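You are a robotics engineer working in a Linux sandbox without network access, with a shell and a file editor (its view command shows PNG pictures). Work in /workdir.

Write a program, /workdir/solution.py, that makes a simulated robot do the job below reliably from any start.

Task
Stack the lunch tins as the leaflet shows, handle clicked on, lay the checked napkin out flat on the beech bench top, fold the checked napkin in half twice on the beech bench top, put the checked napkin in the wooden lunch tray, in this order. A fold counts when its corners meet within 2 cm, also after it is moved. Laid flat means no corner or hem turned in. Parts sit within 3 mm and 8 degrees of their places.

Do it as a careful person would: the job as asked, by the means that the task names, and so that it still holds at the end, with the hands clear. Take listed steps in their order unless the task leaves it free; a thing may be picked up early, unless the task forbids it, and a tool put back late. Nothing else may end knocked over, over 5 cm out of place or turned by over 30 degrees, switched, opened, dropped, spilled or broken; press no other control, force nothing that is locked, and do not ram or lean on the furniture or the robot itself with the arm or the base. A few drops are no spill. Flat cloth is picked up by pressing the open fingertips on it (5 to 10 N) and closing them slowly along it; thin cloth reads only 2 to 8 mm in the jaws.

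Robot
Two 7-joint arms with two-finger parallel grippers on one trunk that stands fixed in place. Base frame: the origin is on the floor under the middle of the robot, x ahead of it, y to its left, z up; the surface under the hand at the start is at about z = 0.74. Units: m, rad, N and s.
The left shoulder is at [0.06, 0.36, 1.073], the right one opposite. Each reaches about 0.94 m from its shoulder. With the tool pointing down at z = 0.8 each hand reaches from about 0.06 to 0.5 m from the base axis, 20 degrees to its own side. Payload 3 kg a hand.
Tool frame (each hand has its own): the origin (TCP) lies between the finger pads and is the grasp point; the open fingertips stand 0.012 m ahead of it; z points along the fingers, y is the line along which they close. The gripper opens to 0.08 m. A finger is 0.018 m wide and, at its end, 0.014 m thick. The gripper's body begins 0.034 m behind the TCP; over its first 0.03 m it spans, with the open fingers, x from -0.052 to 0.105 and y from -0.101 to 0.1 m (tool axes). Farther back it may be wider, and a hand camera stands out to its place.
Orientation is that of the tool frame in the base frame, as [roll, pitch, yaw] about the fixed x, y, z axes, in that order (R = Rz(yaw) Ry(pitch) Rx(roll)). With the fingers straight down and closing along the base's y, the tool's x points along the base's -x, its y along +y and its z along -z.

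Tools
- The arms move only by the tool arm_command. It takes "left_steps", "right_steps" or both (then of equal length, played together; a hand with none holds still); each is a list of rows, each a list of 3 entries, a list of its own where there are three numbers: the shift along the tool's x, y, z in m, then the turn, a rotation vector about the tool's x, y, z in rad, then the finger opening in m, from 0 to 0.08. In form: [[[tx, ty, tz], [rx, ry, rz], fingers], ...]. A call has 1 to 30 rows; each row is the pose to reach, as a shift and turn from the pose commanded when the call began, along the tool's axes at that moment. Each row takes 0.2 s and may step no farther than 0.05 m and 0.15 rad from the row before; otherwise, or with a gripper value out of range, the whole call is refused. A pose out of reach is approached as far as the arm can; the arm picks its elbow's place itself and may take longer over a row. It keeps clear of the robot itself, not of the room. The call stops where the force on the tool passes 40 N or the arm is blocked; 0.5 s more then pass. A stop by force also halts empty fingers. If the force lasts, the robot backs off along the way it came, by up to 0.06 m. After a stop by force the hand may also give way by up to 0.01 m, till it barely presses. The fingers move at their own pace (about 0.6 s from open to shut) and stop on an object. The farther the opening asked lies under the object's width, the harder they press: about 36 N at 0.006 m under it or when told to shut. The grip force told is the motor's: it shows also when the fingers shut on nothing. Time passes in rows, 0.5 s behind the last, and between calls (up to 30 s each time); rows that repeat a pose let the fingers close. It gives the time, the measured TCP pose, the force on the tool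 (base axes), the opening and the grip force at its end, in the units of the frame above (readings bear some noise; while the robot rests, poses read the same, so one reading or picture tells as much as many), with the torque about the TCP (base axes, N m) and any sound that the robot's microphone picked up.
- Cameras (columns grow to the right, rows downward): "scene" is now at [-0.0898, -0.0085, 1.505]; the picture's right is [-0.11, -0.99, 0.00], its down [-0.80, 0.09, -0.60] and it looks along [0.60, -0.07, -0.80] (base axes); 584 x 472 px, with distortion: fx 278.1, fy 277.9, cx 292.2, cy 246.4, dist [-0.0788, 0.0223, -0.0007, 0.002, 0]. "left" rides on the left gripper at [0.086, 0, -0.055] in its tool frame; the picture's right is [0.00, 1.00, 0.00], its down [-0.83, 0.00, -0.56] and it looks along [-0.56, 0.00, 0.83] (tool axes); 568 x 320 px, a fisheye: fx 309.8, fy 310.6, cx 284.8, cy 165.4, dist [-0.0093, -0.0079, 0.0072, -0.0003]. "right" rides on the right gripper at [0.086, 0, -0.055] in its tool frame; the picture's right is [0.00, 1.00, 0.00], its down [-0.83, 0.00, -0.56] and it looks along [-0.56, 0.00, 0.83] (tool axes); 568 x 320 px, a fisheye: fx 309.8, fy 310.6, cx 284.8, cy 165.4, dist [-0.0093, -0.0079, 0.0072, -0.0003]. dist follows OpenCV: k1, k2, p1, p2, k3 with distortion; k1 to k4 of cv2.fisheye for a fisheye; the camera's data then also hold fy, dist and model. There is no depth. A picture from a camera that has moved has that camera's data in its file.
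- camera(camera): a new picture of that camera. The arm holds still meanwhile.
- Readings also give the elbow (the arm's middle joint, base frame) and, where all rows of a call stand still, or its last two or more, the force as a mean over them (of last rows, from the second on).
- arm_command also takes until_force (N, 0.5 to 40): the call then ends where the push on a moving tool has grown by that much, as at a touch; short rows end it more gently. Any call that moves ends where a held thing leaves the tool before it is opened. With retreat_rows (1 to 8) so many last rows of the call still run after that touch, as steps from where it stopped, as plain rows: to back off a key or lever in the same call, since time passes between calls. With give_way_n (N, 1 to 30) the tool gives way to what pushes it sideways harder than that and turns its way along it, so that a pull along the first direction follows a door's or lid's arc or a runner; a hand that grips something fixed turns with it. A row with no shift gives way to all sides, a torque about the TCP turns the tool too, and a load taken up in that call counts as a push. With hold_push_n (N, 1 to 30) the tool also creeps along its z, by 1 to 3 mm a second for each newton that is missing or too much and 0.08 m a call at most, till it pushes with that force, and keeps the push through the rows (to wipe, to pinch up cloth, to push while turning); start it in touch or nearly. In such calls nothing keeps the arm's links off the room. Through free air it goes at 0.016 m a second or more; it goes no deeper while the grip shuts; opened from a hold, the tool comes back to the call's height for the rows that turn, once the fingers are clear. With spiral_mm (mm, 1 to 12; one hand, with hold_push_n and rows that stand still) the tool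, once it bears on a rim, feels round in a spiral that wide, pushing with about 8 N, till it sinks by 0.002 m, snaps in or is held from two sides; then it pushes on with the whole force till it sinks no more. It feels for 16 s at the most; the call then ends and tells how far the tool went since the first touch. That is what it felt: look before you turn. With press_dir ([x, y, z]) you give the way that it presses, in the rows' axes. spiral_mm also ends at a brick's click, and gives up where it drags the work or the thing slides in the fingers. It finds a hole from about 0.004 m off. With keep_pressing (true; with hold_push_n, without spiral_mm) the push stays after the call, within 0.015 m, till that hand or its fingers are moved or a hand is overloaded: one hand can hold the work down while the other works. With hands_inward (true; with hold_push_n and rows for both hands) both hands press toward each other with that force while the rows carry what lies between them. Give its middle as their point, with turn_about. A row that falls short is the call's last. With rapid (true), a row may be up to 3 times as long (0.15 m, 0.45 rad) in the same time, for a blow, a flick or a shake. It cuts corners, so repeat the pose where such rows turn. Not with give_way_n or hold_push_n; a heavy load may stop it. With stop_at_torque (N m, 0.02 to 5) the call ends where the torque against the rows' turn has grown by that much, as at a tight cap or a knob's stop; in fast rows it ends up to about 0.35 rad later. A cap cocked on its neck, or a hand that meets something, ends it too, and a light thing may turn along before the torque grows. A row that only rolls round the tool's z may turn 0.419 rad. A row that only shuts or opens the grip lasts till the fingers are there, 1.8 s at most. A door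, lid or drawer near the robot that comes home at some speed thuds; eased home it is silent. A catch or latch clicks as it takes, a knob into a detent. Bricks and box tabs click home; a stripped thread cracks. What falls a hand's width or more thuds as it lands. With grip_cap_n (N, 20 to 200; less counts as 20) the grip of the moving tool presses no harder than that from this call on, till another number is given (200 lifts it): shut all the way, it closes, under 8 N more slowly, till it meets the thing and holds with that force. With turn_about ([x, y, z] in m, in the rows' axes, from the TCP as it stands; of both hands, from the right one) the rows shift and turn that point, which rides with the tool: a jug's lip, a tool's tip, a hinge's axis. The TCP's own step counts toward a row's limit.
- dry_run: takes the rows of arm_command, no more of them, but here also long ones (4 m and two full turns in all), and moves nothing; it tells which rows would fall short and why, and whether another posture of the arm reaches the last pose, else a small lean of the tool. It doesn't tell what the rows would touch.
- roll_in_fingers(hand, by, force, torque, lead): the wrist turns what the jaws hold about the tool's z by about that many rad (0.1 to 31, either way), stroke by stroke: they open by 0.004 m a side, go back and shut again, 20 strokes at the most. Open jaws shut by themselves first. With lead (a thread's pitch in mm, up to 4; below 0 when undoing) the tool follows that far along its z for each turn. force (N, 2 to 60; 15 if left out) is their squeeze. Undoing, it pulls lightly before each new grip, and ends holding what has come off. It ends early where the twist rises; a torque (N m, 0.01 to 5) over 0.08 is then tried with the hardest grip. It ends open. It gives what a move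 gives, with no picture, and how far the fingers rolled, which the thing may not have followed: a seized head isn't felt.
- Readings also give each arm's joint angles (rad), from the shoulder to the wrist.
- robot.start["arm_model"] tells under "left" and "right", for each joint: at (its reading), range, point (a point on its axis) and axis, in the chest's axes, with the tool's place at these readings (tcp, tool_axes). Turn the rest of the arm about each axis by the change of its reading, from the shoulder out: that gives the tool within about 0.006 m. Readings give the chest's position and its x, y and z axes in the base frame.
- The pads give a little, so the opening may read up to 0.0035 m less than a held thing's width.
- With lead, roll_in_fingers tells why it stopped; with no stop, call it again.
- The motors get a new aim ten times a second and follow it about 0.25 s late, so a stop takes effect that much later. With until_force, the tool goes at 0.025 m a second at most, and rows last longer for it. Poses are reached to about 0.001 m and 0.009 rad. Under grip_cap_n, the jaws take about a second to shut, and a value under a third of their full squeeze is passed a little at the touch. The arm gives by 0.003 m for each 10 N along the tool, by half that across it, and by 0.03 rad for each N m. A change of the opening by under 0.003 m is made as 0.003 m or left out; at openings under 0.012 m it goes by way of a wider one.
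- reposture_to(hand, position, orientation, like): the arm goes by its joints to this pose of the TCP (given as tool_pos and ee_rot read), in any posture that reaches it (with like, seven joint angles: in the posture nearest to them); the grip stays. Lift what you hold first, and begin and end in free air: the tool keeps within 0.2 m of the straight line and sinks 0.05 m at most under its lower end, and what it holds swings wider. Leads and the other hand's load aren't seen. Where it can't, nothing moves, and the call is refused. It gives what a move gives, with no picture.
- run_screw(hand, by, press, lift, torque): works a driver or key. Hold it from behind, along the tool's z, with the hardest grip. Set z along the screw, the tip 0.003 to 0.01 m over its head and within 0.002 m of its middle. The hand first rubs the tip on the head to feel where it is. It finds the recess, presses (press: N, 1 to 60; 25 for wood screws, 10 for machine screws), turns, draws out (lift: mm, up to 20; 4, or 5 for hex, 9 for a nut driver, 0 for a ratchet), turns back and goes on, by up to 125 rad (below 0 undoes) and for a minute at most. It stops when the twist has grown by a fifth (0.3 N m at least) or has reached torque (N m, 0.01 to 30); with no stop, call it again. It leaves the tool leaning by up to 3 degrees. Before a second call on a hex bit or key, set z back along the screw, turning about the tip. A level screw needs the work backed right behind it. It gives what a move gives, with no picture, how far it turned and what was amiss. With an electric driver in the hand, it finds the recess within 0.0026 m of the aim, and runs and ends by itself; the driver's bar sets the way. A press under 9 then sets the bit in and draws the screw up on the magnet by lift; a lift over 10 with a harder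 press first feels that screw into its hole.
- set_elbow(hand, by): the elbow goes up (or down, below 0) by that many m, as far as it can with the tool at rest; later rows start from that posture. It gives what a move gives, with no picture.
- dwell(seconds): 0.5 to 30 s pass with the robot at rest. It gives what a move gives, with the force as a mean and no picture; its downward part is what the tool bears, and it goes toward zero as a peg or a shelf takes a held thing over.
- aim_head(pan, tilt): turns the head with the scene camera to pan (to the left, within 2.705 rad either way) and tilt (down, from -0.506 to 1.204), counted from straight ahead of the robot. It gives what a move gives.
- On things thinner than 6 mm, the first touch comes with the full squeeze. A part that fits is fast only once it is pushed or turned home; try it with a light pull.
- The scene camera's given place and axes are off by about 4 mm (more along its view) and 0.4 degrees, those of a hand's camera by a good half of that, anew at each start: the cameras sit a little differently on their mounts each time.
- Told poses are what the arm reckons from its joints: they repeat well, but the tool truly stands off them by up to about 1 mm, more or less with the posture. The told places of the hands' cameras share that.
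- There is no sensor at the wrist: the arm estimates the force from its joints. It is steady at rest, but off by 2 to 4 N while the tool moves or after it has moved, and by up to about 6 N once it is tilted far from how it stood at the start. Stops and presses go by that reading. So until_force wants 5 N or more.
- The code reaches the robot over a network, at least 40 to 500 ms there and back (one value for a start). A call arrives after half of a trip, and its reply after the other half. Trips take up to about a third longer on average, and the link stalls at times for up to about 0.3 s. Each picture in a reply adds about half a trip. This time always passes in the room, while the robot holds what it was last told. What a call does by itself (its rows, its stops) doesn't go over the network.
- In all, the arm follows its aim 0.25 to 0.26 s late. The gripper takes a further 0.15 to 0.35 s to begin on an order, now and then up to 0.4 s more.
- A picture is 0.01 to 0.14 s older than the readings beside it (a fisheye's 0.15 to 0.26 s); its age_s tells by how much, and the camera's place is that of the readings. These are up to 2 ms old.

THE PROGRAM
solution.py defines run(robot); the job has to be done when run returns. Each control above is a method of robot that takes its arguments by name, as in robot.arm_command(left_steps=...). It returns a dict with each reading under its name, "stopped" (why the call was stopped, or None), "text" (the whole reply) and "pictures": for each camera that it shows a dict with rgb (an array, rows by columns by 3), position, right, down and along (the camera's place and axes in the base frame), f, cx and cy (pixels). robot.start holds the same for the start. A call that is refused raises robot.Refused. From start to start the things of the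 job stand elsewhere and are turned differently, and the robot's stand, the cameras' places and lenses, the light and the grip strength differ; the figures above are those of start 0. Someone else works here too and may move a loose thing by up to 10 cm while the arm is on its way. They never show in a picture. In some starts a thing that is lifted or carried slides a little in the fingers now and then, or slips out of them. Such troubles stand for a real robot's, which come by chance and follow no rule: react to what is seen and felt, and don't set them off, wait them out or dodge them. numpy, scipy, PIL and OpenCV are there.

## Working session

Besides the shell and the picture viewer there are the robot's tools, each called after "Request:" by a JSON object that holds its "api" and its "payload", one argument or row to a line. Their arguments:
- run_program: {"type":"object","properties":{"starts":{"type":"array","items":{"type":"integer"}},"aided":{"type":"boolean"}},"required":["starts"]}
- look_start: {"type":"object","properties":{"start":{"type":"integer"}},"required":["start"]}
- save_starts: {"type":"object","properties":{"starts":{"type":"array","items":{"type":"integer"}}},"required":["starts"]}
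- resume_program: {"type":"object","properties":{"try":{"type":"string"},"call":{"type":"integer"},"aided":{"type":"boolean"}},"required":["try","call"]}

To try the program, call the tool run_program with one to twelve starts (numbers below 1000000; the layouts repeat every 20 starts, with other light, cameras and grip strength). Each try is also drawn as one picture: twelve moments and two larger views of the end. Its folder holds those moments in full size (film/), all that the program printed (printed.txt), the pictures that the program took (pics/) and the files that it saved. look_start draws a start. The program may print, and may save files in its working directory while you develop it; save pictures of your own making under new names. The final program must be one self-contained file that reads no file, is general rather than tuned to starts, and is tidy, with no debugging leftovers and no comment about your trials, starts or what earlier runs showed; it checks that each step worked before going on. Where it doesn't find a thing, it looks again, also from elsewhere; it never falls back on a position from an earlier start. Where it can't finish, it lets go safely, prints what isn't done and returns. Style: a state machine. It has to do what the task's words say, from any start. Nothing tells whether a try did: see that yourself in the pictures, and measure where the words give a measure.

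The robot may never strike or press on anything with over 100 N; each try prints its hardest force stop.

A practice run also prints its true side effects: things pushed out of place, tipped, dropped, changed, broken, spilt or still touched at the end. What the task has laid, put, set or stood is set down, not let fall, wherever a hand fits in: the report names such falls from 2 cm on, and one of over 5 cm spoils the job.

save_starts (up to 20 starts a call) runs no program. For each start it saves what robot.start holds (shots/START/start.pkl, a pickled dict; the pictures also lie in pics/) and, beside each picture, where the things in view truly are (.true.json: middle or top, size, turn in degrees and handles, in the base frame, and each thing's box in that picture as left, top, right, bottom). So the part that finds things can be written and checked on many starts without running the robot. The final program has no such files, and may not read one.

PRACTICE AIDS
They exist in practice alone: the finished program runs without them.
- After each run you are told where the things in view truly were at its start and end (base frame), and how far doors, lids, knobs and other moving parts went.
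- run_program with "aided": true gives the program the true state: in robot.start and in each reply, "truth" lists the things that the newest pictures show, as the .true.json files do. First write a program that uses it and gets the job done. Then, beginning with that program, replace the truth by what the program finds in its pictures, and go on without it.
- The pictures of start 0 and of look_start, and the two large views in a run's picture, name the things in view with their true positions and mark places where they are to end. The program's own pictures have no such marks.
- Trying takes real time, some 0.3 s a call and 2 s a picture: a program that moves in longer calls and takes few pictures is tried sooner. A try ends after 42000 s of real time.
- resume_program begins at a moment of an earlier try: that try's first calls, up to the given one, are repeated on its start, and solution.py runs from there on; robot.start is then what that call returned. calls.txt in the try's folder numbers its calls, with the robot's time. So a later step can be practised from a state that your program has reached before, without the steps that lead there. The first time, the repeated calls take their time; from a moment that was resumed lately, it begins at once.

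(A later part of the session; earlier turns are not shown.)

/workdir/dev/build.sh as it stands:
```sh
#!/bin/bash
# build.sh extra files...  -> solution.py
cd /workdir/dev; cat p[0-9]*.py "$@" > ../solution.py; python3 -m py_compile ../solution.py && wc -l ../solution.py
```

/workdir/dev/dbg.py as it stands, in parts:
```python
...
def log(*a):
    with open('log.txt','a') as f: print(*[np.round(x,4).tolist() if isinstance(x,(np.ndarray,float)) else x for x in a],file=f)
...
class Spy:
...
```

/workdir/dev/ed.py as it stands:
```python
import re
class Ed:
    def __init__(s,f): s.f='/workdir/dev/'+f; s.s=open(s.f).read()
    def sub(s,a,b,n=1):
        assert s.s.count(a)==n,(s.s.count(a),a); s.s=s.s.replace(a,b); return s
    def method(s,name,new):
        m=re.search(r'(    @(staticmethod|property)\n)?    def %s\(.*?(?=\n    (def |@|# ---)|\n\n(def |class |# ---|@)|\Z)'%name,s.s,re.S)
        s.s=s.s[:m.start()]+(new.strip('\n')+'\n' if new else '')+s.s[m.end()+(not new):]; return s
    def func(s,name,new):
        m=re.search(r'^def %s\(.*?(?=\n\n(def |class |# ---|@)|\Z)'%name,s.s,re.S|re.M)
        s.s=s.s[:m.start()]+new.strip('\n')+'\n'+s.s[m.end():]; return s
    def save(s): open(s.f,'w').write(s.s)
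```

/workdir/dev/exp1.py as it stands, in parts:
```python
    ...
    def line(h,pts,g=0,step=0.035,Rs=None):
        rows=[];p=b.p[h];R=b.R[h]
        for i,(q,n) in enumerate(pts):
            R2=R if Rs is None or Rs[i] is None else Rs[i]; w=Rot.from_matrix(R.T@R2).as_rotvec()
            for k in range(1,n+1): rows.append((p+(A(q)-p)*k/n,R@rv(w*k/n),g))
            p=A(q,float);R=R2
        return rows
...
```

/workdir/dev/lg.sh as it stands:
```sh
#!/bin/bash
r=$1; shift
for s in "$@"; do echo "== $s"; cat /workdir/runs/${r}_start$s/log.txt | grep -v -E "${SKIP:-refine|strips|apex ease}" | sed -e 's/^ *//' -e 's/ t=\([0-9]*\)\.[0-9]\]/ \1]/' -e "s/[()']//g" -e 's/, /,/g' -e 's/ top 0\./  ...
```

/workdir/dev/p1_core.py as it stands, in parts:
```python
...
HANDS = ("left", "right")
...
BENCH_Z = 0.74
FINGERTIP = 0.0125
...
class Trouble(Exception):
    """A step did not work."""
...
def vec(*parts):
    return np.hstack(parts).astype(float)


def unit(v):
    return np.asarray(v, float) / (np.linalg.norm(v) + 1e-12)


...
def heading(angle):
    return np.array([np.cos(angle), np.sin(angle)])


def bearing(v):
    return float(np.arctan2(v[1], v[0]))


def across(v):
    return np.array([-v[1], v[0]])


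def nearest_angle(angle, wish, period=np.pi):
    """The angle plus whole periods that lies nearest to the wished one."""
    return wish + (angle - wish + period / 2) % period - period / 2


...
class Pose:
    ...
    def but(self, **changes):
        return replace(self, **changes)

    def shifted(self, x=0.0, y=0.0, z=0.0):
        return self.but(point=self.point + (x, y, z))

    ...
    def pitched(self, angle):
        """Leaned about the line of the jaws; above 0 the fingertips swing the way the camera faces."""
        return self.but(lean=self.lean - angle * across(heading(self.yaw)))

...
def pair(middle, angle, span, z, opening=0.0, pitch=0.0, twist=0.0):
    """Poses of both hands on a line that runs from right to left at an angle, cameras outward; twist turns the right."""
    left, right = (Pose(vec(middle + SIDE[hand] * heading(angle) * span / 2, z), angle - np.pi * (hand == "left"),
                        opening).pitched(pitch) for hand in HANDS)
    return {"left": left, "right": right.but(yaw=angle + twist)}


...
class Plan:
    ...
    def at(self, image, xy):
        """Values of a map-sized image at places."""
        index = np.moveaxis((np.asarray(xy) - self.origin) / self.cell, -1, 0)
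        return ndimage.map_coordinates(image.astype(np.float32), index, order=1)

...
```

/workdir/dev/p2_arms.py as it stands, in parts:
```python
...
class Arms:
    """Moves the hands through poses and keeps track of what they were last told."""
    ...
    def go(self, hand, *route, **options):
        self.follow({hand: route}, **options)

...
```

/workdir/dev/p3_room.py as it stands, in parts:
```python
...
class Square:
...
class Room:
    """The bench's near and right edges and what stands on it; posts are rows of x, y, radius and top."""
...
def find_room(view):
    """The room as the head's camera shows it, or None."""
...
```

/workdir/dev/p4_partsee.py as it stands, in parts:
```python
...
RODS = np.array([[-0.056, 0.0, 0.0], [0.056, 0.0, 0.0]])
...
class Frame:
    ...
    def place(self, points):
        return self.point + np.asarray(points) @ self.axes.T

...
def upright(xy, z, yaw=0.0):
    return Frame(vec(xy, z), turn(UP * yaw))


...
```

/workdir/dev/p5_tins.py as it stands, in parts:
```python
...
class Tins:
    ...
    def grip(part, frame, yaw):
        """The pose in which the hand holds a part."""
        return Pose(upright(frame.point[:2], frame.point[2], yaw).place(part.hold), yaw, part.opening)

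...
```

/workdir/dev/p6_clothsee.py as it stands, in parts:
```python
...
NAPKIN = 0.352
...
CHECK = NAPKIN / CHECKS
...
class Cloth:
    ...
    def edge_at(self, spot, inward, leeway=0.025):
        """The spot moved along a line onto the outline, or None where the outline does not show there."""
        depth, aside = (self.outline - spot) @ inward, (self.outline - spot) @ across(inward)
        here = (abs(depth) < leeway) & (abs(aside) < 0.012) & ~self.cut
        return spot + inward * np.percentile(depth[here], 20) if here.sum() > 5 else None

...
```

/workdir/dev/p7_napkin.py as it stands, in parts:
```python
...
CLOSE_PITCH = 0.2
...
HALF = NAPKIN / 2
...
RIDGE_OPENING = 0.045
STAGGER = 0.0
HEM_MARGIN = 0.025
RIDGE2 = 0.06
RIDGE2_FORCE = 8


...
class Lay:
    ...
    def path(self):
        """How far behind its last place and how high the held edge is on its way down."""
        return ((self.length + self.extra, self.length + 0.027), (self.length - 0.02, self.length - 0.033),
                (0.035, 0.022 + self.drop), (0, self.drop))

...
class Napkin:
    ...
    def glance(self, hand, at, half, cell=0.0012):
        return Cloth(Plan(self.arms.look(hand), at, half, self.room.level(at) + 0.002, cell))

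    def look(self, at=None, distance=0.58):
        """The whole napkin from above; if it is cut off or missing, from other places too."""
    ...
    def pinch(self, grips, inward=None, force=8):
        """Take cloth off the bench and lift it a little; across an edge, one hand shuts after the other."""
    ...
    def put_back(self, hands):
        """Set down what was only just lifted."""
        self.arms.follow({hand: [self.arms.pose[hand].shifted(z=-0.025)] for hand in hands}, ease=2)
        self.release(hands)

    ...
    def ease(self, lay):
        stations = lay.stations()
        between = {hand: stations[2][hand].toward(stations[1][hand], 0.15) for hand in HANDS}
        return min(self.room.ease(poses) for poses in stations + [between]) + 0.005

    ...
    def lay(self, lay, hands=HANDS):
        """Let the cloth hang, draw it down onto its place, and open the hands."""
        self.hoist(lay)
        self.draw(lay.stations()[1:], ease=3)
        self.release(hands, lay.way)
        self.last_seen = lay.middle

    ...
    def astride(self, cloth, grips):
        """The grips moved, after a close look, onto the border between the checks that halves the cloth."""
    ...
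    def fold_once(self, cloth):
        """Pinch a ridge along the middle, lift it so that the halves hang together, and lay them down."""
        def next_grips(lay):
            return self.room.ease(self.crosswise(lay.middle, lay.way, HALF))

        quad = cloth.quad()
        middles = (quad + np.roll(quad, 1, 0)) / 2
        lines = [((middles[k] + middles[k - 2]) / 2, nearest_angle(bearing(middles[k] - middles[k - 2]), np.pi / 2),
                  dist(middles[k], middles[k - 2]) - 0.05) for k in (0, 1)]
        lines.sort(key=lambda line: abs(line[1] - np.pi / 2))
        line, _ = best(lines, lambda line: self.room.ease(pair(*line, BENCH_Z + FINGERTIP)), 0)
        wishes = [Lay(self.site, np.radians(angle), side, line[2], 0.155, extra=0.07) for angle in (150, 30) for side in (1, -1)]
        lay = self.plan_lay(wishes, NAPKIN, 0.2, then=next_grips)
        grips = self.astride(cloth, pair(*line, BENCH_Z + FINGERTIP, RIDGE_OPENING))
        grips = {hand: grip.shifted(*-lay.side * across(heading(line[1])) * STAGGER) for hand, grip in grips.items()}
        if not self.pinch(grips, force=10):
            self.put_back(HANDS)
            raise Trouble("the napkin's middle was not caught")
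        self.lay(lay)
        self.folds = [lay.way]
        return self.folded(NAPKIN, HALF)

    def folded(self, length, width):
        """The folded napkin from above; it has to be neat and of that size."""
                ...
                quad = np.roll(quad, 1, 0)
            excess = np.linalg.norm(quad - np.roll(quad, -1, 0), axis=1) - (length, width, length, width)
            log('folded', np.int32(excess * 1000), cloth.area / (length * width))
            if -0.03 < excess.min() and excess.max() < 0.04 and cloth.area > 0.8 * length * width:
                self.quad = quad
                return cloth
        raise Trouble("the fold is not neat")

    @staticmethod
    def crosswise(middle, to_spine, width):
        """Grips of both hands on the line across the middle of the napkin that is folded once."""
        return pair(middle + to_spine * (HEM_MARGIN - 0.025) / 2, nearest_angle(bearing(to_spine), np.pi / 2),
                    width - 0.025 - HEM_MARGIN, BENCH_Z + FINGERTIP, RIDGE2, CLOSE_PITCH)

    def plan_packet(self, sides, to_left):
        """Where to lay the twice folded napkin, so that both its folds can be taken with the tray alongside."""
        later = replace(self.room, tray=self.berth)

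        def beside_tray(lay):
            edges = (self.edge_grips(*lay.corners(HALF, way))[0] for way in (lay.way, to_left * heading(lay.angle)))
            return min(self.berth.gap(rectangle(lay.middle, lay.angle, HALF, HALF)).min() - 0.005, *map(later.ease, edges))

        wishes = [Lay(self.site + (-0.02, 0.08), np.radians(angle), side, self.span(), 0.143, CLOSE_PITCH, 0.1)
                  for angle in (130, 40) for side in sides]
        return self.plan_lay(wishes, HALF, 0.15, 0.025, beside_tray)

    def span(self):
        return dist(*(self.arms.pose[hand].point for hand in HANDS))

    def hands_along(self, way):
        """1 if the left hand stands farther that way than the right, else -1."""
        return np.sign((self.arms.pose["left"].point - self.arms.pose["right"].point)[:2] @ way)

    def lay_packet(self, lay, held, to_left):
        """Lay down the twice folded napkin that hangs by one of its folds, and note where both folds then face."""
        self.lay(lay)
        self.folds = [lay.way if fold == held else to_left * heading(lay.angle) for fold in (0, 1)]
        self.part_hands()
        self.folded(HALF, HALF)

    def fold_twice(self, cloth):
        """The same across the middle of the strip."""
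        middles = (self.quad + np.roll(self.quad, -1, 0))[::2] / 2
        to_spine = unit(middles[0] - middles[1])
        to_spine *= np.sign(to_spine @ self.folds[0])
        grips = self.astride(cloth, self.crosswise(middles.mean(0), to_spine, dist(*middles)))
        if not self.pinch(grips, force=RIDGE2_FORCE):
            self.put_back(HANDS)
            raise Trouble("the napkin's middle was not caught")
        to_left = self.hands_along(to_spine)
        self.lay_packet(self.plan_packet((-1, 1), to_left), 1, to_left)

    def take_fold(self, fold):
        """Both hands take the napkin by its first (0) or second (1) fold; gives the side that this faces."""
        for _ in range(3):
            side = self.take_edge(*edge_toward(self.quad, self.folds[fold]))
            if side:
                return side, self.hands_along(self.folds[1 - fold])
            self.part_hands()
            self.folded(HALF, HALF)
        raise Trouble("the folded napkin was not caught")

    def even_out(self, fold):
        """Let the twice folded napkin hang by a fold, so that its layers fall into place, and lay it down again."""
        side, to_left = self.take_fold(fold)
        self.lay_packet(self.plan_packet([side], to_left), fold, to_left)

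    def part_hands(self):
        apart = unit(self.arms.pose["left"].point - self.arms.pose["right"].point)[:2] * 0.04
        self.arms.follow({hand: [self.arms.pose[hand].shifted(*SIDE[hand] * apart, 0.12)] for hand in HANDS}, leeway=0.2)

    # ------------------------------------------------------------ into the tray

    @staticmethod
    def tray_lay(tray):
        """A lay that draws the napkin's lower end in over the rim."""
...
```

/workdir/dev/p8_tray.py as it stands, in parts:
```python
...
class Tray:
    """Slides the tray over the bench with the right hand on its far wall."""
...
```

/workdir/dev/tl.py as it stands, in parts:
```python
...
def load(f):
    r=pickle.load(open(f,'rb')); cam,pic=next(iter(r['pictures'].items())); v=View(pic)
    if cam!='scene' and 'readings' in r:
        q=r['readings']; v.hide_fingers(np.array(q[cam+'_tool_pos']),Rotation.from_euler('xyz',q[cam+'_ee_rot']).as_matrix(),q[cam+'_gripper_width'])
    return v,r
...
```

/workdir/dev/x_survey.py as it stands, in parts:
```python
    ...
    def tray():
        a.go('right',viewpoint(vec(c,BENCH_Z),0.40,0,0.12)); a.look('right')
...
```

```bash
cd /workdir; sed -n '/^class Drape/,/^def edge_toward/p' dev/old_p7_v3.py | head -50; sed -n '/def plan_drape/,/# -.* into the tray/p' dev/old_p7_v3.py
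```

```text
class Drape(Lay):
    """A lay that draws the lower half out backward and then lays the held half over it."""

    def path(self):
        return ((-0.048, 0.342), (0.027, 0.282), (0.177, 0.132), (0.257, 0.087), (0.18, 0.127),
                (0.11, 0.122), (0.05, 0.075), (0.02, 0.032), (0, DROP + 0.003))

    def footprint(self, width):
        return rectangle(self.middle + self.way * 0.01, self.angle, width, self.length + 0.1)


def edge_toward(quad, way):
    def plan_drape(self):
        """Where to fold the second time, so that the tray can be brought alongside."""
        later = replace(self.room, tray=self.berth)

        def beside_tray(lay):
            packet = rectangle(lay.middle, lay.angle, HALF, HALF)
            return min(self.berth.gap(packet).min() - 0.005, later.ease(self.edge_grips(*lay.corners(HALF, -lay.way))[0]))

        wish = Drape(self.site + (0.01, 0.1), np.radians(90), 1, END_SPAN, 0.146, END_PITCH)
        return self.plan_lay(wish, HALF, [1], 0.4, 0.025, beside_tray)

    def onto_lower_half(self, lay):
        """The drape moved so that the held end comes down on the end that lies on the bench."""
        ends, sides = [], []
        for hand in HANDS:
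            cloth = self.glance(hand, lay.middle, 0.17, 0.001)
            outward = SIDE[hand] * heading(lay.angle)
            end = cloth.edge_at(lay.end + lay.way * OVERLAP + outward * 0.045, -lay.way, 0.07)
            side = None if end is None else cloth.edge_at(end - lay.way * 0.045 + outward * 0.043, -outward, 0.04)
            if side is None:
                raise Trouble("the napkin's lower half is not to be seen")
            ends.append(end)
            sides.append(side)
        moved = replace(lay, angle=nearest_angle(bearing(ends[0] - ends[1]), lay.angle))
        middle = crossing((ends[0], heading(moved.angle)), (np.mean(sides, 0), moved.way))
        log('  lower', (middle - lay.end) * 1000, np.degrees(moved.angle - lay.angle), dist(*sides))
        return replace(moved, middle=moved.middle + middle - moved.way * OVERLAP - moved.end)

    def fold_twice(self):
        """Lift the strip by its near end, draw its lower half out on the bench and lay the upper half over it."""
        along = unit(self.quad[1] + self.quad[2] - self.quad[0] - self.quad[3])
        self.take_folded(-along * np.sign(along[0]), NAPKIN)
        lay = self.plan_drape()
        self.hoist(lay)
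        self.draw(lay.stations()[1:5])
        lay = self.onto_lower_half(lay)
        self.draw(lay.stations()[5:], ease=3)
        self.release(HANDS, lay.way)
        self.spine, self.last_seen = -lay.way, lay.middle
        self.part_hands()
        self.folded(HALF, HALF)

    def part_hands(self):
        self.arms.follow({hand: [self.arms.pose[hand].shifted(y=0.03 * SIDE[hand], z=0.12)] for hand in HANDS}, leeway=0.2)

    # ------------------------------------------------------------ into the tray
```

```bash
cd /workdir; sed -n 50,70p dev/x_lib.py; cat runs/018_start3/log.txt | cut -c1-170; for s in 0 1 3 5 6 8 10 11 12 17; do echo "== $s"; grep -A14 "## fold_twice" runs/029_start$s/log.txt | grep -E "press|folded|TROUBLE|variant" | head -5 | cut -c1-150; done
```

```text
        a=s.a
        a.play({h:[a.pose[h].but(opening=opening)]*2 for h in hands})
        a.follow({h:[a.pose[h].shifted(z=0.03),a.pose[h].shifted(z=0.12)] for h in hands},leeway=0.1)
    def ridge(s,mid,phi,sep,G,pitch,z=0.0):
        return {h:Pose(vec(mid+SIDE[h]*heading(phi)*sep/2,z),phi-np.pi*(h=='left'),G).pitched(pitch) for h in HANDS}
    def fold(s,mid,phi,sep,G,pitch,layers,mid2,phi2,way,name):
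        a=s.a; grips=s.ridge(mid,phi,sep,G,pitch)
        a.follow({h:[grips[h].at_height(0.88).shifted(*SIDE[h]*heading(phi)*0.03)] for h in HANDS})
        ok=s.pinch(grips,layers=layers); c=s.see('lifted','left')
        if not ok: return None
        r=s.lay(s.ridge(mid2,phi2,sep,0,pitch),way,0.165)
        a.follow({h:[a.pose[h].at_height(0.935)] for h in HANDS})
        m0=mid; m1=(r['left'][0].point+r['right'][0].point)[:2]/2
        a.follow({h:[s.ridge(m0+(m1-m0)*k/6,phi+(phi2-phi)*k/6,sep,0,pitch,r[h][0].point[2])[h] for k in range(1,7)] for h in HANDS}); c=s.see('hang')
        a.follow({h:r[h][1:] for h in HANDS},ease=3); c=s.see('held','left')
        s.letgo(HANDS); return s.see(name,'right')
def spread(c): return round(max(dist(p[:2],q[:2]) for p in c for q in c)*1000)
xy=lambda v:np.array(v[:2])
flat      t=115 open 0.98 top 9 [[736,50,0],[766,-296,0],[411,-315,4],[398,35,7]] w [79.9, 79.9]
  pinch dt 4.3 [('left', 0.002, 0.7538, 7.9), ('right', 0.002, 0.7534, 7.1)]
lifted    t=130 open 0.83 top 55 [[706,49,0],[737,-297,0],[439,-317,0],[425,35,7]] w [2.0, 2.0]
hang      t=136 open 0.09 top 205 [[622,67,34],[302,-73,28],[295,-60,28],[617,85,30]] w [2.0, 2.0]
held      t=139 open 0.49 top 20 [[647,20,0],[325,-124,0],[323,-121,3],[647,23,9]] w [2.0, 2.0]
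fold1     t=143 open 0.52 top 9 [[638,25,0],[325,-124,0],[323,-122,3],[637,29,9]] w [29.9, 29.9]
miss 0.0099 0.0041
between   t=147 open 0.52 top 9 [[638,25,0],[325,-124,0],[323,-122,3],[637,29,9]] w [59.8, 59.8]
  pinch dt 4.8 [('left', 0.0037, 0.7558, 9.2), ('right', 0.0031, 0.7555, 6.8)]
lifted    t=158 open 0.43 top 58 [[613,11,0],[348,-113,0],[347,-110,3],[613,14,9]] w [3.7, 3.1]
hang      t=162 open 0.06 top 203 [[620,10,23],[606,10,22],[596,9,25],[638,19,28]] w [3.7, 3.1]
held      t=167 open 0.25 top 20 [[560,-15,0],[557,-12,0],[549,-9,0],[558,-11,6]] w [4.1, 3.7]
fold2     t=172 open 0.26 top 16 [[560,-15,0],[557,-11,0],[549,-9,0],[559,-11,6]] w [29.9, 29.6]
spread 13
over      t=178 open 0.26 top 16 [[560,-15,0],[557,-11,0],[549,-9,0],[559,-11,6]] w [79.9, 79.9]
== 0
   [85 t=184] press [('l', 1.9, 16.1, 8), ('r', 2.2, 14.8, 7)]
   [97 t=201.5] folded open 0.34 top 0.770 [[408,-60,0],[411,-66,0],[427,-197,2],[574,-176,0]] P6,131
folded [52, 45, 1, 78] 1.3265
TROUBLE the fold is not neat []
== 1
   [140 t=279] press [('l', 2.0, 15.2, 10), ('r', 1.8, 15.9, 8)]
   [152 t=297.0] folded open 0.35 top 0.778 [[416,-31,2],[431,-36,14],[471,-212,4],[580,-141,2]] P19,130
folded [59, 39, 61, 85] 1.4372
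TROUBLE the fold is not neat []
== 3
== 5
   [73 t=155] press [('l', 1.9, 15.5, 8), ('r', 1.9, 15.4, 7)]
   [85 t=173.9] folded open 0.33 top 0.775 [[427,-33,0],[584,-185,2],[508,-291,0],[419,-56,0]] P24,130
folded [97, 7, 54, -1] 1.3385
TROUBLE the fold is not neat []
== 6
   [73 t=147] press [('l', 1.8, 16.0, 3), ('r', 2.1, 15.4, 5)]
   [85 t=164.0] folded open 0.33 top 0.775 [[481,-2,-1],[521,-108,4],[529,-114,12],[362,-33,2]] P12,113
folded [42, 30, 35, 40] 1.2988
TROUBLE the fold is not neat []
   [200 t=403] press [('l', 2.1, 16.0, 5), ('r', 2.1, 14.9, 6)]
== 8
   [77 t=183] press [('l', 2.0, 15.6, 7), ('r', 6.3, 15.1, 8)]
   [89 t=205.5] folded open 0.32 top 0.779 [[632,-47,0],[586,-173,10],[561,-86,0],[624,-60,0]] P15,68
folded [17, 19, 25, 74] 1.2723
TROUBLE the fold is not neat []
   [168 t=402] press [('l', 2.0, 16.1, 8), ('r', 2.0, 15.1, 12)]
== 10
   [73 t=139] press [('l', 2.2, 15.0, 8), ('r', 1.8, 15.3, 9)]
   [85 t=158.3] folded open 0.34 top 0.774 [[370,32,0],[534,-127,-1],[398,-81,0],[364,28,1]] P7,114
folded [73, -4, 50, 70] 1.3737
TROUBLE the fold is not neat []
== 11
   [147 t=327] press [('l', 2.0, 15.6, 4), ('r', 2.0, 15.3, 4)]
   [159 t=345.6] folded open 0.35 top 0.776 [[433,-217,0],[390,-64,3],[388,-56,1],[547,-188,0]] P8,117
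folded [67, 30, 47, 67] 1.3848
TROUBLE the fold is not neat []
== 12
   [96 t=209] press [('l', 2.1, 15.4, 8), ('r', 2.7, 15.3, 8)]
   [108 t=228.8] folded open 0.30 top 0.774 [[442,5,0],[525,-60,-1],[445,-107,0],[439,-38,0]] S112
folded [16, 8, 22, 23] 1.1504
   [115 t=242] press [('r', 2.2, 16.7, 8)]
== 17
   [90 t=201] press [('l', 2.1, 15.9, 6), ('r', 3.0, 15.1, 5)]
TROUBLE stopped in row 9 (left hand): the arm was blocked; the commanded pose is now the measured one []
```

```bash
cd /workdir; for r in 023 028; do for d in runs/${r}_start*; do if grep -q -E "fold_twice|fold2" $d/log.txt; then echo "== $d"; grep -E "variant" $d/log.txt | head -1 | cut -c1-100; grep -A16 -E "## fold_twice" $d/log.txt | grep -E "press|folded|TROUBLE|lower|open" | head -7 | sed 's/^ *//' | cut -c1-135; fi; done; done 2>/dev/null | head -70
```

```text
== runs/028_start10
variant 0.018 0.045 0.08
[67 t=134.8] close_look open 0.50 top 0.758 [[759,-111,12],[747,-126,7],[447,37,0],[444,44,4]]
[68 t=134.8] close_look open 0.50 top 0.758 [[759,-111,12],[747,-126,7],[447,37,0],[444,44,4]]
[72 t=142] press [('r', 2.5, 14.2, 10)]
[75 t=148] press [('l', 1.8, 13.9, 8)]
[77 t=149.2] taken open 0.48 top 0.809 [[748,-100,10],[737,-115,6],[430,23,0],[474,4,68]]
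[79 t=153.6] hoist open 0.11 top 1.111 [[347,102,18],[402,-92,7],[339,-16,190],[363,95,370]]
[81 t=157.7] onto_lower_half open 0.41 top 0.895 [[383,118,0],[429,-82,8],[553,29,1],[585,140,154]]
== runs/028_start12
variant 0.018 0.033 0.08
[89 t=207.1] close_look open 0.50 top 0.758 [[768,-154,0],[759,-165,0],[460,22,3],[463,24,5]]
[90 t=207.1] close_look open 0.50 top 0.758 [[768,-154,0],[759,-165,0],[460,22,3],[463,24,5]]
[94 t=216] press [('r', 2.2, 14.7, 3)]
[97 t=223] press [('l', 1.5, 13.1, 9)]
[99 t=223.9] taken open 0.46 top 0.804 [[756,-139,0],[751,-154,2],[444,5,6],[462,-12,37]]
[101 t=227.7] hoist open 0.10 top 1.100 [[472,-42,20],[487,-115,0],[447,-154,265],[453,-27,339]]
[103 t=231.8] onto_lower_half open 0.30 top 0.885 [[498,-31,0],[534,-159,28],[682,64,58],[661,63,123]]
== runs/028_start18
variant 0.018 0.045 0.2
[135 t=300.7] close_look open 0.50 top 0.757 [[753,-213,10],[752,-214,8],[459,-29,0],[461,-21,0]]
[136 t=300.7] close_look open 0.50 top 0.757 [[753,-213,10],[752,-214,8],[459,-29,0],[461,-21,0]]
[140 t=311] press [('r', 2.6, 15.1, 7)]
[143 t=317] press [('l', 1.9, 15.0, 10)]
[145 t=317.9] taken open 0.46 top 0.810 [[746,-204,10],[746,-206,8],[445,-42,23],[476,-67,27]]
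[147 t=322.0] hoist open 0.13 top 1.107 [[436,-107,20],[437,-246,1],[410,-101,299],[410,-106,327]]
[149 t=326.8] onto_lower_half open 0.36 top 0.894 [[461,-98,0],[484,-294,2],[605,-72,78],[632,-59,111]]
== runs/028_start3
variant 0.007 0.033 0.08
[84 t=203.3] close_look open 0.51 top 0.753 [[448,34,3],[755,-118,1],[762,-118,0],[443,32,0]]
[85 t=203.3] close_look open 0.51 top 0.753 [[448,34,3],[755,-118,1],[762,-118,0],[443,32,0]]
[89 t=215] press [('r', 2.0, 14.3, 4)]
[92 t=222] press [('l', 2.0, 14.1, 9)]
[94 t=223.4] taken open 0.47 top 0.806 [[470,7,40],[747,-110,1],[755,-109,0],[460,-11,37]]
[96 t=227.9] hoist open 0.06 top 1.108 [[436,64,341],[446,54,24],[440,58,15],[439,44,338]]
[98 t=233.6] onto_lower_half open 0.33 top 0.892 [[659,109,125],[462,64,5],[451,61,1],[662,89,122]]
== runs/028_start6
variant 0.018 0.033 0.2
[67 t=145.2] close_look open 0.50 top 0.758 [[761,-36,1],[761,-47,2],[430,78,0],[429,86,8]]
[68 t=145.2] close_look open 0.50 top 0.758 [[761,-36,1],[761,-47,2],[430,78,0],[429,86,8]]
[72 t=156] press [('r', 2.1, 15.0, 6)]
[75 t=167] press [('l', 1.8, 15.5, 9)]
[77 t=167.8] taken open 0.48 top 0.800 [[751,-27,1],[752,-39,3],[420,71,0],[445,49,38]]
[79 t=170.5] hoist open 0.17 top 1.096 [[496,77,17],[434,18,7],[554,-85,177],[473,89,337]]
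[81 t=174.5] onto_lower_half open 0.29 top 0.881 [[530,64,14],[466,31,0],[619,-120,0],[698,87,119]]
```

```bash
cd /workdir
for s in 10 6 5; do echo == $s; grep -B9 -A3 "## fold_twice" runs/029_start$s/log.txt | head -13| cut -c1-150; done; sed -n 60,72p runs/029_start10/calls.txt | cut -c1-120; ls runs/029_start10 | tr '\n' ' '
```

```text
== 10
  plan [0.565, -0.12] 150.0 1 0.0202
   [52 t=107.2] astride open 0.97 top 0.757 [[795,-280,4],[451,-293,0],[431,34,15],[777,70,0]]
  border left -2.4602 -0.9713
  border right -4.237 -5.42
   [57 t=114] press [('l', 1.8, 13.3, 9), ('r', 2.2, 13.6, 10)]
   [58 t=113.6] pinched open 0.89 top 0.758 [[776,-282,5],[469,-300,0],[451,46,10],[759,70,0]]
   [61 t=117.7] hoist open 0.10 top 0.933 [[790,-70,16],[788,-78,17],[498,101,18],[495,116,17]] P8,15
   [66 t=128.5] folded open 0.50 top 0.759 [[759,-118,2],[761,-124,2],[455,43,0],[453,53,1]] P6,10
folded [0, 2, 4, -8] 0.9931
## fold_twice 128.5
   [68 t=132.4] astride open 0.50 top 0.759 [[759,-118,2],[761,-124,2],[455,43,0],[453,53,1]] P6,10
  border left -0.1778 1.1408
  border right -0.7601 -1.1072
== 6
  plan [0.565, -0.064] 150.0 -1 0.0231
   [52 t=110.3] astride open 0.97 top 0.755 [[751,-264,0],[400,-256,0],[406,79,13],[747,82,14]]
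  border left -1.1786 -0.437
  border right -4.2659 -0.9301
   [57 t=118] press [('l', 2.1, 14.1, 10), ('r', 2.1, 13.0, 11)]
   [58 t=118.2] pinched open 0.89 top 0.760 [[729,-269,0],[421,-262,0],[424,87,9],[731,81,13]]
   [61 t=122.3] hoist open 0.10 top 0.934 [[637,-285,15],[628,-285,19],[323,-138,17],[335,-111,18]] P9,29
   [66 t=133.8] folded open 0.51 top 0.755 [[668,-235,0],[665,-234,0],[365,-64,14],[361,-60,2]] P3,13
folded [0, -1, 0, 2] 1.0097
## fold_twice 133.8
   [68 t=137.7] astride open 0.51 top 0.755 [[668,-235,0],[665,-234,0],[365,-64,14],[361,-60,2]] P3,13
  border left 1.129 0.0083
  border right 1.5833 3.1877
== 5
  plan [0.565, -0.168] 144.2704 1 0.0358
   [52 t=116.0] astride open 0.98 top 0.754 [[766,-352,0],[427,-364,0],[400,-27,11],[743,-1,0]]
  border left -3.1835 -0.2514
  border right -4.0785 1.906
   [57 t=124] press [('l', 1.9, 13.3, 8), ('r', 1.9, 13.7, 10)]
   [58 t=124.1] pinched open 0.85 top 0.760 [[724,-368,0],[446,-368,0],[419,-21,7],[728,-13,0]]
   [61 t=128.7] hoist open 0.11 top 0.934 [[795,-160,38],[780,-143,29],[507,58,20],[526,68,15]] P22,24
   [66 t=140.4] folded open 0.51 top 0.756 [[754,-224,2],[741,-207,9],[466,6,0],[481,2,0]] P15,22
folded [6, -6, 8, 3] 1.0078
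## fold_twice 140.4
   [68 t=144.8] astride open 0.51 top 0.756 [[754,-224,2],[741,-207,9],[466,6,0],[481,2,0]] P15,22
  border left 4.7245 4.19
  border right 0.9043 3.9508
60 117.7 s arm_command
61 117.7 s camera
62 120.3 s arm_command
63 121.8 s arm_command
64 123.0 s arm_command
65 128.5 s arm_command
66 128.6 s camera
67 132.4 s arm_command
68 132.5 s camera
69 132.6 s camera
70 133.4 s arm_command
71 134.3 s arm_command
72 135.7 s arm_command
003_run.pkl 005_search.pkl 007_survey.pkl 010_locate.pkl 018_flatten.pkl 020_close_look.pkl 028_far_end.pkl 039_take_apex.pkl 050_flatten.pkl 052_astride.pkl 053_astride.pkl 058_pinched.pkl 061_hoist.pkl 066_folded.pkl 068_astride.pkl 069_astride.pkl 074_pinched.pkl 077_hoist.pkl 078_hung.pkl 079_hung.pkl 085_folded.pkl 087_folded.pkl 092_flatten.pkl 094_close_look.pkl 103_far_end.pkl 114_take_apex.pkl 125_flatten.pkl 127_close_look.pkl 136_far_end.pkl 147_take_apex.pkl 158_flatten.pkl 160_close_look.pkl 168_far_end.pkl 179_take_apex.pkl 189_take_apex.pkl 201_flatten.pkl 203_close_look.pkl calls.txt film film.png log.txt pics printed.txt solution.py 
```

```bash
cd /workdir; sed -n 1,25p dev/p8_tray.py; grep -n "posts" dev/p5_tins.py; tail -4 dev/p6_clothsee.py; cat dev/t_mock.py
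```

```text
# ---------------------------------------------------------------- moving the tray

ASIDE = {hand: Pose(vec(0.45, 0.5 * SIDE[hand], 1.15), -0.5 * SIDE[hand]) for hand in HANDS}


def step_aside(arms):
    """Both hands up and out of the head's view."""
    arms.follow({hand: [arms.pose[hand].at_height(max(arms.pose[hand].point[2], 1.0)), ASIDE[hand]] for hand in HANDS}, leeway=1)


class Tray:
    """Slides the tray over the bench with the right hand on its far wall."""

    def __init__(self, arms, room):
        self.arms, self.room = arms, room
        self.home = None
        self.parking = Square(vec(room.near + 0.185, room.right + 0.14), 0.0, TRAY_HALF)

    def locate(self):
        room = self.room
        for distance in (0.4, 0.48, 0.4):
            view = viewpoint(vec(room.tray.centre + (0.015, 0), BENCH_Z), distance, 0.0, 0.13).within_reach("right")
            self.arms.travel({"right": view}, room, leeway=0.2)
35:        self.furniture = room.posts
75:        others = self.furniture if stacked else self.room.posts
112:                    posts = [vec(end[:2], 0.008, BOARD_Z + ROD_TOP + 0.005) for end in self.base.place(RODS)]
113:                    posts.append(vec(frame.point[:2], TIN_RADIUS, BOARD_Z + PARTS[top].level + 0.003))
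114:                    self.room.posts = np.vstack([self.furniture, *posts])
            blocks.append(self._likeness(np.stack([(1 - s) * (1 - t), s * (1 - t), s * t, (1 - s) * t], -1) @ quad, u, v))
        rim = np.vstack([np.linspace(a, b, 24) for a, b in zip(quad, np.roll(quad, -1, 0))])
        gaps = np.linalg.norm(rim[:, None] - self.outline, axis=-1).min(1)
        return np.min(blocks, 0).max(), gaps.max()
from tl import *
import tl,time
def log(*a): print(*[np.round(x,3).tolist() if isinstance(x,(np.ndarray,float)) else x for x in a]) if VERB else 0
tl.log=log; VERB=len(sys.argv)>2
class Robot:
    class Refused(Exception): pass
    def __init__(s,start): s.start=start; s.r=dict(start); s.t=0
    def arm_command(s,left_steps=None,right_steps=None,**k):
        for h,st in (('left',left_steps),('right',right_steps)):
            if not st: continue
            assert len(st)<=30
            p=np.array([[0,0,0]]+[q[0] for q in st]); R=Rotation.from_rotvec([[0,0,0]]+[q[1] for q in st])
            assert np.linalg.norm(np.diff(p,axis=0),axis=1).max()<=0.0501,(h,np.linalg.norm(np.diff(p,axis=0),axis=1).max())
            assert (R[:-1].inv()*R[1:]).magnitude().max()<=0.1501; assert all(0<=q[2]<=0.08 for q in st)
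            A=Rotation.from_euler('xyz',s.r[h+'_ee_rot']); s.r[h+'_tool_pos']=s.r[h+'_tool_pos']+A.apply(p[-1]); s.r[h+'_ee_rot']=(A*R[-1]).as_euler('xyz'); s.r[h+'_gripper_width']=max(st[-1][2],0.0026)
            n=len(st)
        assert not(left_steps and right_steps) or len(left_steps)==len(right_steps)
        s.t+=n*.2+.6; s.r.update(stopped=None,text='',t=s.t); return dict(s.r)
class FV:
    clear=None
    def __init__(s,st): s.st=st
    def sample(s,p,image=0):
        if image is None: return np.ones(p.shape[:2])
        c,a,L,W=s.st; u=(p[...,:2]-c)@heading(a)+L/2; v=(p[...,:2]-c)@across(heading(a))+W/2
        k=(u//CHECK%2+v//CHECK%2).astype(int); col=np.array([[235,232,228],[220,165,160],[170,30,35]])[k]
        return np.where(((u>0)&(u<L)&(v>0)&(v<W))[...,None],col,[215,175,115])
class N(Napkin):
    def glance(s,hand,at,half,cell=0.0012): return Cloth(Plan(FV(s.st),at,half,0.742,cell))
    def draw_out(s,t):
        near,way=super().draw_out(t); s.st=(near+way*0.2,bearing(way)+np.pi/4,.352,.352); return near,way
    def lay(s,lay,hands=HANDS):
        super().lay(lay,hands); L=lay.length
        s.st=(lay.middle,lay.angle,.352,.352) if L>.3 else (lay.middle+lay.way*.05,lay.angle+np.pi/4,.33,.33) if L>.2 else (lay.middle,lay.angle,.352,.176) if L>.15 else (lay.middle,lay.angle,.176,.176)
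for n in map(int,sys.argv[1].split(',')):
    st=pickle.load(open('../shots/%d/start.pkl'%n,'rb')); rb=Robot(st); arms=Arms(rb); t0=time.time()
    room=find_room(View(st['pictures']['scene'])); T={t['name']:t for t in __import__('json').load(open(glob.glob('../shots/%d/pics/*scene*.true.json'%n)[0]))['things']}
    c=T['green lunch carrier']; b=upright(c['centre'][:2],.752,np.radians(c['yaw']))
    room.posts=np.vstack([room.posts]+[vec(e[:2],.008,.914) for e in b.place(RODS)]+[vec(b.point[:2],.048,.917)])
    step_aside(arms); k=N(arms,room); room.tray=Tray(arms,room).parking; k.st=(k.site,.3,.15,.2)
    try:
        cl=k.flatten(); a=rb.t; k.lay_again(cl); cl=k.look(); cl=k.fold_once(cl); k.fold_twice(cl); k.even_out(0); k.even_out(1); room.tray=k.berth; k.put_in_tray(n%2); k.let_go()
        print(n,'ok',round(a),round(rb.t),'cpu',round(time.time()-t0))
    except Trouble as e: import traceback; print(n,e,[f.name for f in traceback.extract_tb(e.__traceback__)])
```

```bash
cd /workdir/dev; cp p7_napkin.py old_p7_v4.py; cat > /tmp/e1.py <<'E'
import sys; sys.path.insert(0,'/workdir/dev')
from ed import Ed
e=Ed('p7_napkin.py')
e.sub('''STAGGER = 0.0
HEM_MARGIN = 0.025
RIDGE2 = 0.06
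RIDGE2_FORCE = 8
''','''DRAW_BACK = 0.022
OVERLAP = 0.009
''')
e.sub('''        grips = {hand: grip.shifted(*-lay.side * across(heading(line[1])) * STAGGER) for hand, grip in grips.items()}
''','')
e.sub("return self.room.ease(self.crosswise(lay.middle, lay.way, HALF))","return self.room.ease(self.crosswise(lay.middle - lay.way * HALF / 2, lay.way)[0])")
e.method('crosswise','''
    @staticmethod
    def crosswise(hem, to_spine):
        """Grips on the line across the once folded napkin, and the hands that are at its fold and at its open edge."""
        angle = nearest_angle(bearing(to_spine), np.pi / 2)
        at_spine, at_hem = HANDS if heading(angle) @ to_spine > 0 else HANDS[::-1]
        grips = pair(hem + to_spine * 0.07, angle, 0.14, BENCH_Z + FINGERTIP, RIDGE_OPENING)
        return {**grips, at_spine: grips[at_spine].pitched(0.3)}, at_spine, at_hem
''')
e.sub("self.span(), 0.143, CLOSE_PITCH, 0.1)","self.span(), length, CLOSE_PITCH, 0.1)")
e.sub("def plan_packet(self, sides, to_left):","def plan_packet(self, sides, to_left, length=0.143):")
e.method('fold_twice','''
    def fold_twice(self, cloth):
        """The same across the middle of the strip.

        Fingertips gather only the layer they touch and what lies on it. So one hand draws the upper layer back a
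        little while the other pinches the edge of the lower one.
        """
        arms = self.arms
        spine, hem = sorted((self.quad + np.roll(self.quad, -1, 0))[::2] / 2, key=lambda middle: -middle @ self.folds[0])
        to_spine = unit(spine - hem)
        grips, at_spine, at_hem = self.crosswise(hem, to_spine)
        grips = self.astride(cloth, grips)
        if not self.pinch({at_spine: grips[at_spine]}, force=10):
            self.put_back([at_spine])
            raise Trouble("the napkin's middle was not caught")
        lifted = arms.pose[at_spine]
        self.glance(at_hem, hem, 0.07, 0.0006)
        arms.go(at_spine, lifted.shifted(*to_spine * DRAW_BACK, -0.02), speed=0.05)
        close = self.glance(at_hem, hem, 0.07, 0.0006)
        along = across(to_spine)
        edges = [close.edge_at(grips[at_hem].point[:2] + along * by, to_spine) for by in (-0.03, 0.03)]
        if any(edge is None for edge in edges):
            raise Trouble("the napkin's open edge is not to be seen")
        spot = np.mean(edges, 0)
        slip = nearest_angle(close.phase(spot + to_spine * 0.007, along, 0.25) - cloth.phase(grips[at_hem].point[:2] + to_spine * 0.03, along), 0, 2 * np.pi)
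        log('  hem', [(edge - hem) @ to_spine * 1000 for edge in edges], slip / np.pi * CHECK * 1000)
        spot += to_spine * (OVERLAP - 0.009) - along * CHECK * slip / np.pi
        if not self.pinch({at_hem: grips[at_hem].but(point=vec(spot, 0))}, force=10):
            raise Trouble("the napkin's middle was not caught")
        self.glance(at_hem, hem, 0.07, 0.0006)
        arms.go(at_spine, lifted, speed=0.05)
        self.glance(at_hem, hem, 0.07, 0.0006)
        to_left = self.hands_along(to_spine)
        self.lay_packet(self.plan_packet((-1, 1), to_left, 0.153), 1, to_left)
''')
e.save()
e=Ed('p6_clothsee.py')
e.method('phase','''
    def phase(self, spot, way, breadth=1.75):
        """How far, as an angle, a spot lies along a way behind the beginning of a red stripe; breadth is in checks."""
        t, s = np.mgrid[-1.875:2:0.25, -breadth:breadth:8j].reshape(2, -1)
        seen = self.plan.at(self.redness, spot + CHECK * (np.outer(t, way) + np.outer(s, across(way))))
        return np.angle(1j * seen @ np.exp(-1j * np.pi * t))
''')
e.save()
E
python3 /tmp/e1.py; cat > /tmp/mk.py <<'E'
import sys; sys.path.insert(0,'/workdir/dev')
from tl import *
v,r=load(sys.argv[1]); room=find_room(v)
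T={t['name']:t for t in r['truth']}; c=T['green lunch carrier']; b=upright(c['centre'][:2],.752,np.radians(c['yaw']))
posts=np.vstack([room.posts[::3]]+[vec(e[:2],.008,.914) for e in b.place(RODS)]+[vec(b.point[:2],.048,.917)])
sq=lambda s:'Square(vec(%.4f,%.4f),%.3f,%.3f)'%(*s.centre,s.yaw,s.half)
print('ROOM=Room(%.4f,%.4f,%s,%s,np.array(%s))'%(room.near,room.right,sq(room.board),sq(room.tray),np.round(posts,3).tolist()))
E
python3 /tmp/mk.py ../runs/029_start10/003_run.pkl > x_room.py; wc x_room.py
cat > x_30.py <<'E'
class TNapkin(Napkin):
    def hoist(s,lay):
        super().hoist(lay); s.arms.look('scene')
def run(robot):
    r=Spy(robot); r.cloth=1; arms=Arms(r); room=ROOM
    k=TNapkin(arms,room); tray=Tray(arms,room); tray.home=room.tray; room.tray=tray.parking
    k.folds=[across(heading(np.radians(150)))]; k.last_seen=vec(.565,-.12)
    try:
        cloth=k.folded(NAPKIN,HALF); k.fold_twice(cloth)
    except Trouble as e: log('TROUBLE',e)
E
./build.sh dbg.py x_room.py x_30.py; python3 t_mock.py 10,6,12,17 v | grep -v border | cut -c1-120
```

```text
   1  248 1946 x_room.py
1976 ../solution.py
  berth [0.485, -0.295] 0.2 0.012
flat? 0.233 0.0 0.352 0
  span 0.424
  plan [0.511, -0.12] 85.73 -1 0.018
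  plan [0.605, -0.12] 91.146 1 0.02
flat? 0.985 0.993 0.011 4
  plan [0.605, -0.12] 91.146 1.0 0.02
  plan [0.565, -0.12] 150.0 1 0.02
folded [-3, -2, -2, -2] 0.984
  hem [np.float64(-2.0001847537543607), np.float64(-2.146258595432319)] 0.348
  plan [0.495, 0.035] 130.0 -1 0.021
folded [172, -2, 174, -2] 1.971
10 the fold is not neat ['<module>', 'fold_twice', 'lay_packet', 'folded']
  berth [0.455, -0.4] 0.0 0.011
flat? 0.233 0.0 0.352 0
  span 0.424
  plan [0.571, -0.064] 82.865 -1 0.021
  plan [0.565, -0.084] 90.0 1 0.023
flat? 0.987 0.993 0.011 4
  plan [0.565, -0.064] 90.0 -1.0 0.034
  plan [0.565, -0.064] 150.0 1 0.025
folded [-3, -2, -2, -2] 0.984
  hem [np.float64(-2.0001847537544193), np.float64(-2.14625859543224)] 0.348
  plan [0.545, 0.016] 130.0 -1 0.034
folded [172, -2, 174, -2] 1.971
6 the fold is not neat ['<module>', 'fold_twice', 'lay_packet', 'folded']
  berth [0.47, -0.385] 0.0 0.014
flat? 0.233 0.0 0.352 0
  span 0.423
  plan [0.578, -0.152] 85.73 -1 0.021
  plan [0.572, -0.132] 92.979 1 0.024
flat? 0.985 0.993 0.009 4
  plan [0.572, -0.132] 92.979 1.0 0.025
  plan [0.572, -0.152] 150.0 1 0.021
folded [-3, -2, -2, -2] 0.984
  hem [np.float64(-2.000184753754335), np.float64(-2.146258595432248)] 0.348
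  plan [0.577, -0.047] 130.0 -1 0.021
folded [172, -2, 174, -2] 1.971
12 the fold is not neat ['<module>', 'fold_twice', 'lay_packet', 'folded']
  berth [0.455, -0.385] 0.0 0.014
flat? 0.233 0.0 0.352 0
  span 0.423
  plan [0.574, -0.16] 85.73 -1 0.022
  plan [0.568, -0.16] 102.032 1 0.02
flat? 0.987 0.993 0.011 4
  plan [0.568, -0.16] 102.032 1.0 0.02
  plan [0.568, -0.16] 144.27 1 0.034
folded [-3, -3, -2, -2] 0.983
  hem [np.float64(-2.0245610057010492), np.float64(-2.083524204035664)] 0.355
  plan [0.573, -0.055] 44.297 1 0.021
folded [172, -2, 174, -2] 1.967
17 the fold is not neat ['<module>', 'fold_twice', 'lay_packet', 'folded']
```

Request:
{"api": "resume_program", "payload": {
  "try": "029_start10",
  "call": 65,
  "aided": true
}}

```text
start 10: the program ran to its end; ended at 169 s after 31 calls; force stops 0; side effects: none; picture: runs/030_start10/film.png
truly, at the start (base frame, m): green lunch carrier middle [0.339, 0.278, 0.831], turned -87.0 degrees; yellow enamel tin middle [0.305, 0.441, 0.774], turned -87.0 degrees; red enamel tin middle [0.435, 0.448, 0.774], turned -87.0 degrees; white enamel lid middle [0.468, 0.285, 0.767], turned -87.0 degrees; wooden carrier handle middle [0.554, 0.426, 0.76], turned -92.0 degrees; checked napkin middle [0.44, -0.031, 0.77], its own corners [[0.474, -0.049, 0.741], [0.427, -0.156, 0.741], [0.501, -0.035, 0.786], [0.366, 0.106, 0.768]], 20% lying open; beech bench top top [0.58, -0.03, 0.74], turned -90.0 degrees; lunch tray top [0.359, -0.342, 0.745], turned -98.0 degrees; brown prep board middle [0.404, 0.364, 0.746], turned -87.0 degrees; lunch tins leaflet middle [0.776, 0.318, 0.873], turned -79.0 degrees; wooden lunch tray middle [0.359, -0.342, 0.755], turned -98.0 degrees; oblong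 dish middle [0.61, -0.46, 0.75], turned -90.0 degrees; olive soap middle [0.69, -0.46, 0.754], turned -90.0 degrees
truly, at the end (base frame, m): green lunch carrier middle [0.339, 0.278, 0.831], turned -87.0 degrees; yellow enamel tin middle [0.305, 0.441, 0.774], turned -87.0 degrees; red enamel tin middle [0.435, 0.448, 0.774], turned -87.0 degrees; white enamel lid middle [0.468, 0.285, 0.767], turned -87.0 degrees; wooden carrier handle middle [0.554, 0.426, 0.76], turned -92.0 degrees; checked napkin middle [0.542, -0.07, 0.746], its own corners [[0.44, 0.025, 0.741], [0.558, -0.152, 0.741], [0.459, -0.201, 0.741], [0.439, 0.026, 0.742]], 34% lying open; beech bench top top [0.58, -0.03, 0.74], turned -90.0 degrees; lunch tray top [0.393, -0.502, 0.745], turned -90.0 degrees; brown prep board middle [0.404, 0.364, 0.746], turned -87.0 degrees; lunch tins leaflet middle [0.776, 0.318, 0.873], turned -79.0 degrees
```

```bash
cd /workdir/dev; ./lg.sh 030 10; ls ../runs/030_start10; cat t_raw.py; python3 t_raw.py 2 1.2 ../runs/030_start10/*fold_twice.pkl
```

```text
== 10
berth [0.53,-0.325] 0.2 0.0102
[2 129] folded open 0.50 ^759 [[759,-118,2],[761,-124,2],[455,43,0],[453,53,1]] P6,10
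folded [-1,1,3,-8] 0.9867
[4 133] astride open 0.50 ^759 [[759,-118,2],[761,-124,2],[455,43,0],[453,53,1]] P6,10
border left -0.0951 0.5596
border right -0.7175 -1.1607
[9 t=140] press [r,1.8,15.7,12]
[11 141] fold_twice open 0.46 ^793 [[744,-128,3],[749,-134,4],[453,32,0],[460,37,0]] P7,8
[13 142] fold_twice open 0.46 ^773 [[736,-126,3],[744,-132,5],[457,28,0],[466,32,1]] P9,10
hem [np.float6412.743634538663551,np.float6413.440091300094108] 7.8575
[17 t=149] press [l,1.8,13.9,11]
[19 150] fold_twice open 0.45 ^793 [[731,-112,3],[743,-130,8],[467,30,0],[492,35,0]] P22,25
[21 151] fold_twice open 0.44 ^793 [[732,-107,3],[743,-130,8],[467,30,0],[492,35,0]] P25,25
plan [0.545,-0.015] 121.4056 -1 0.0209
[23 156] hoist open 0.15 ^937 [[364,-41,27],[526,-182,7],[397,-133,0],[356,-40,39]] P14,101
[29 167] folded open 0.34 ^776 [[440,25,0],[558,-152,0],[459,-201,0],[439,26,1]] P1,110
folded [84,13,89,-8] 1.3623
TROUBLE the fold is not neat
002_folded.pkl
004_astride.pkl
005_astride.pkl
011_fold_twice.pkl
013_fold_twice.pkl
019_fold_twice.pkl
021_fold_twice.pkl
023_hoist.pkl
029_folded.pkl
031_folded.pkl
calls.txt
film
film.png
log.txt
pics
printed.txt
solution.py
from tl import *
# usage: t_raw.py cols scale files(pkl)
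ims=[]
for f in sys.argv[3:]:
    v,r=load(f); im=v.rgb[::-1,::-1,::-1] if v.fisheye else v.rgb[...,::-1]
    im=cv2.resize(im,None,fx=float(sys.argv[2]),fy=float(sys.argv[2]),interpolation=cv2.INTER_CUBIC); cv2.putText(im,f.split('start')[-1][:-4],(3,14),0,.5,(0,255,0)); ims.append(im)
sheet(ims,int(sys.argv[1]))
```

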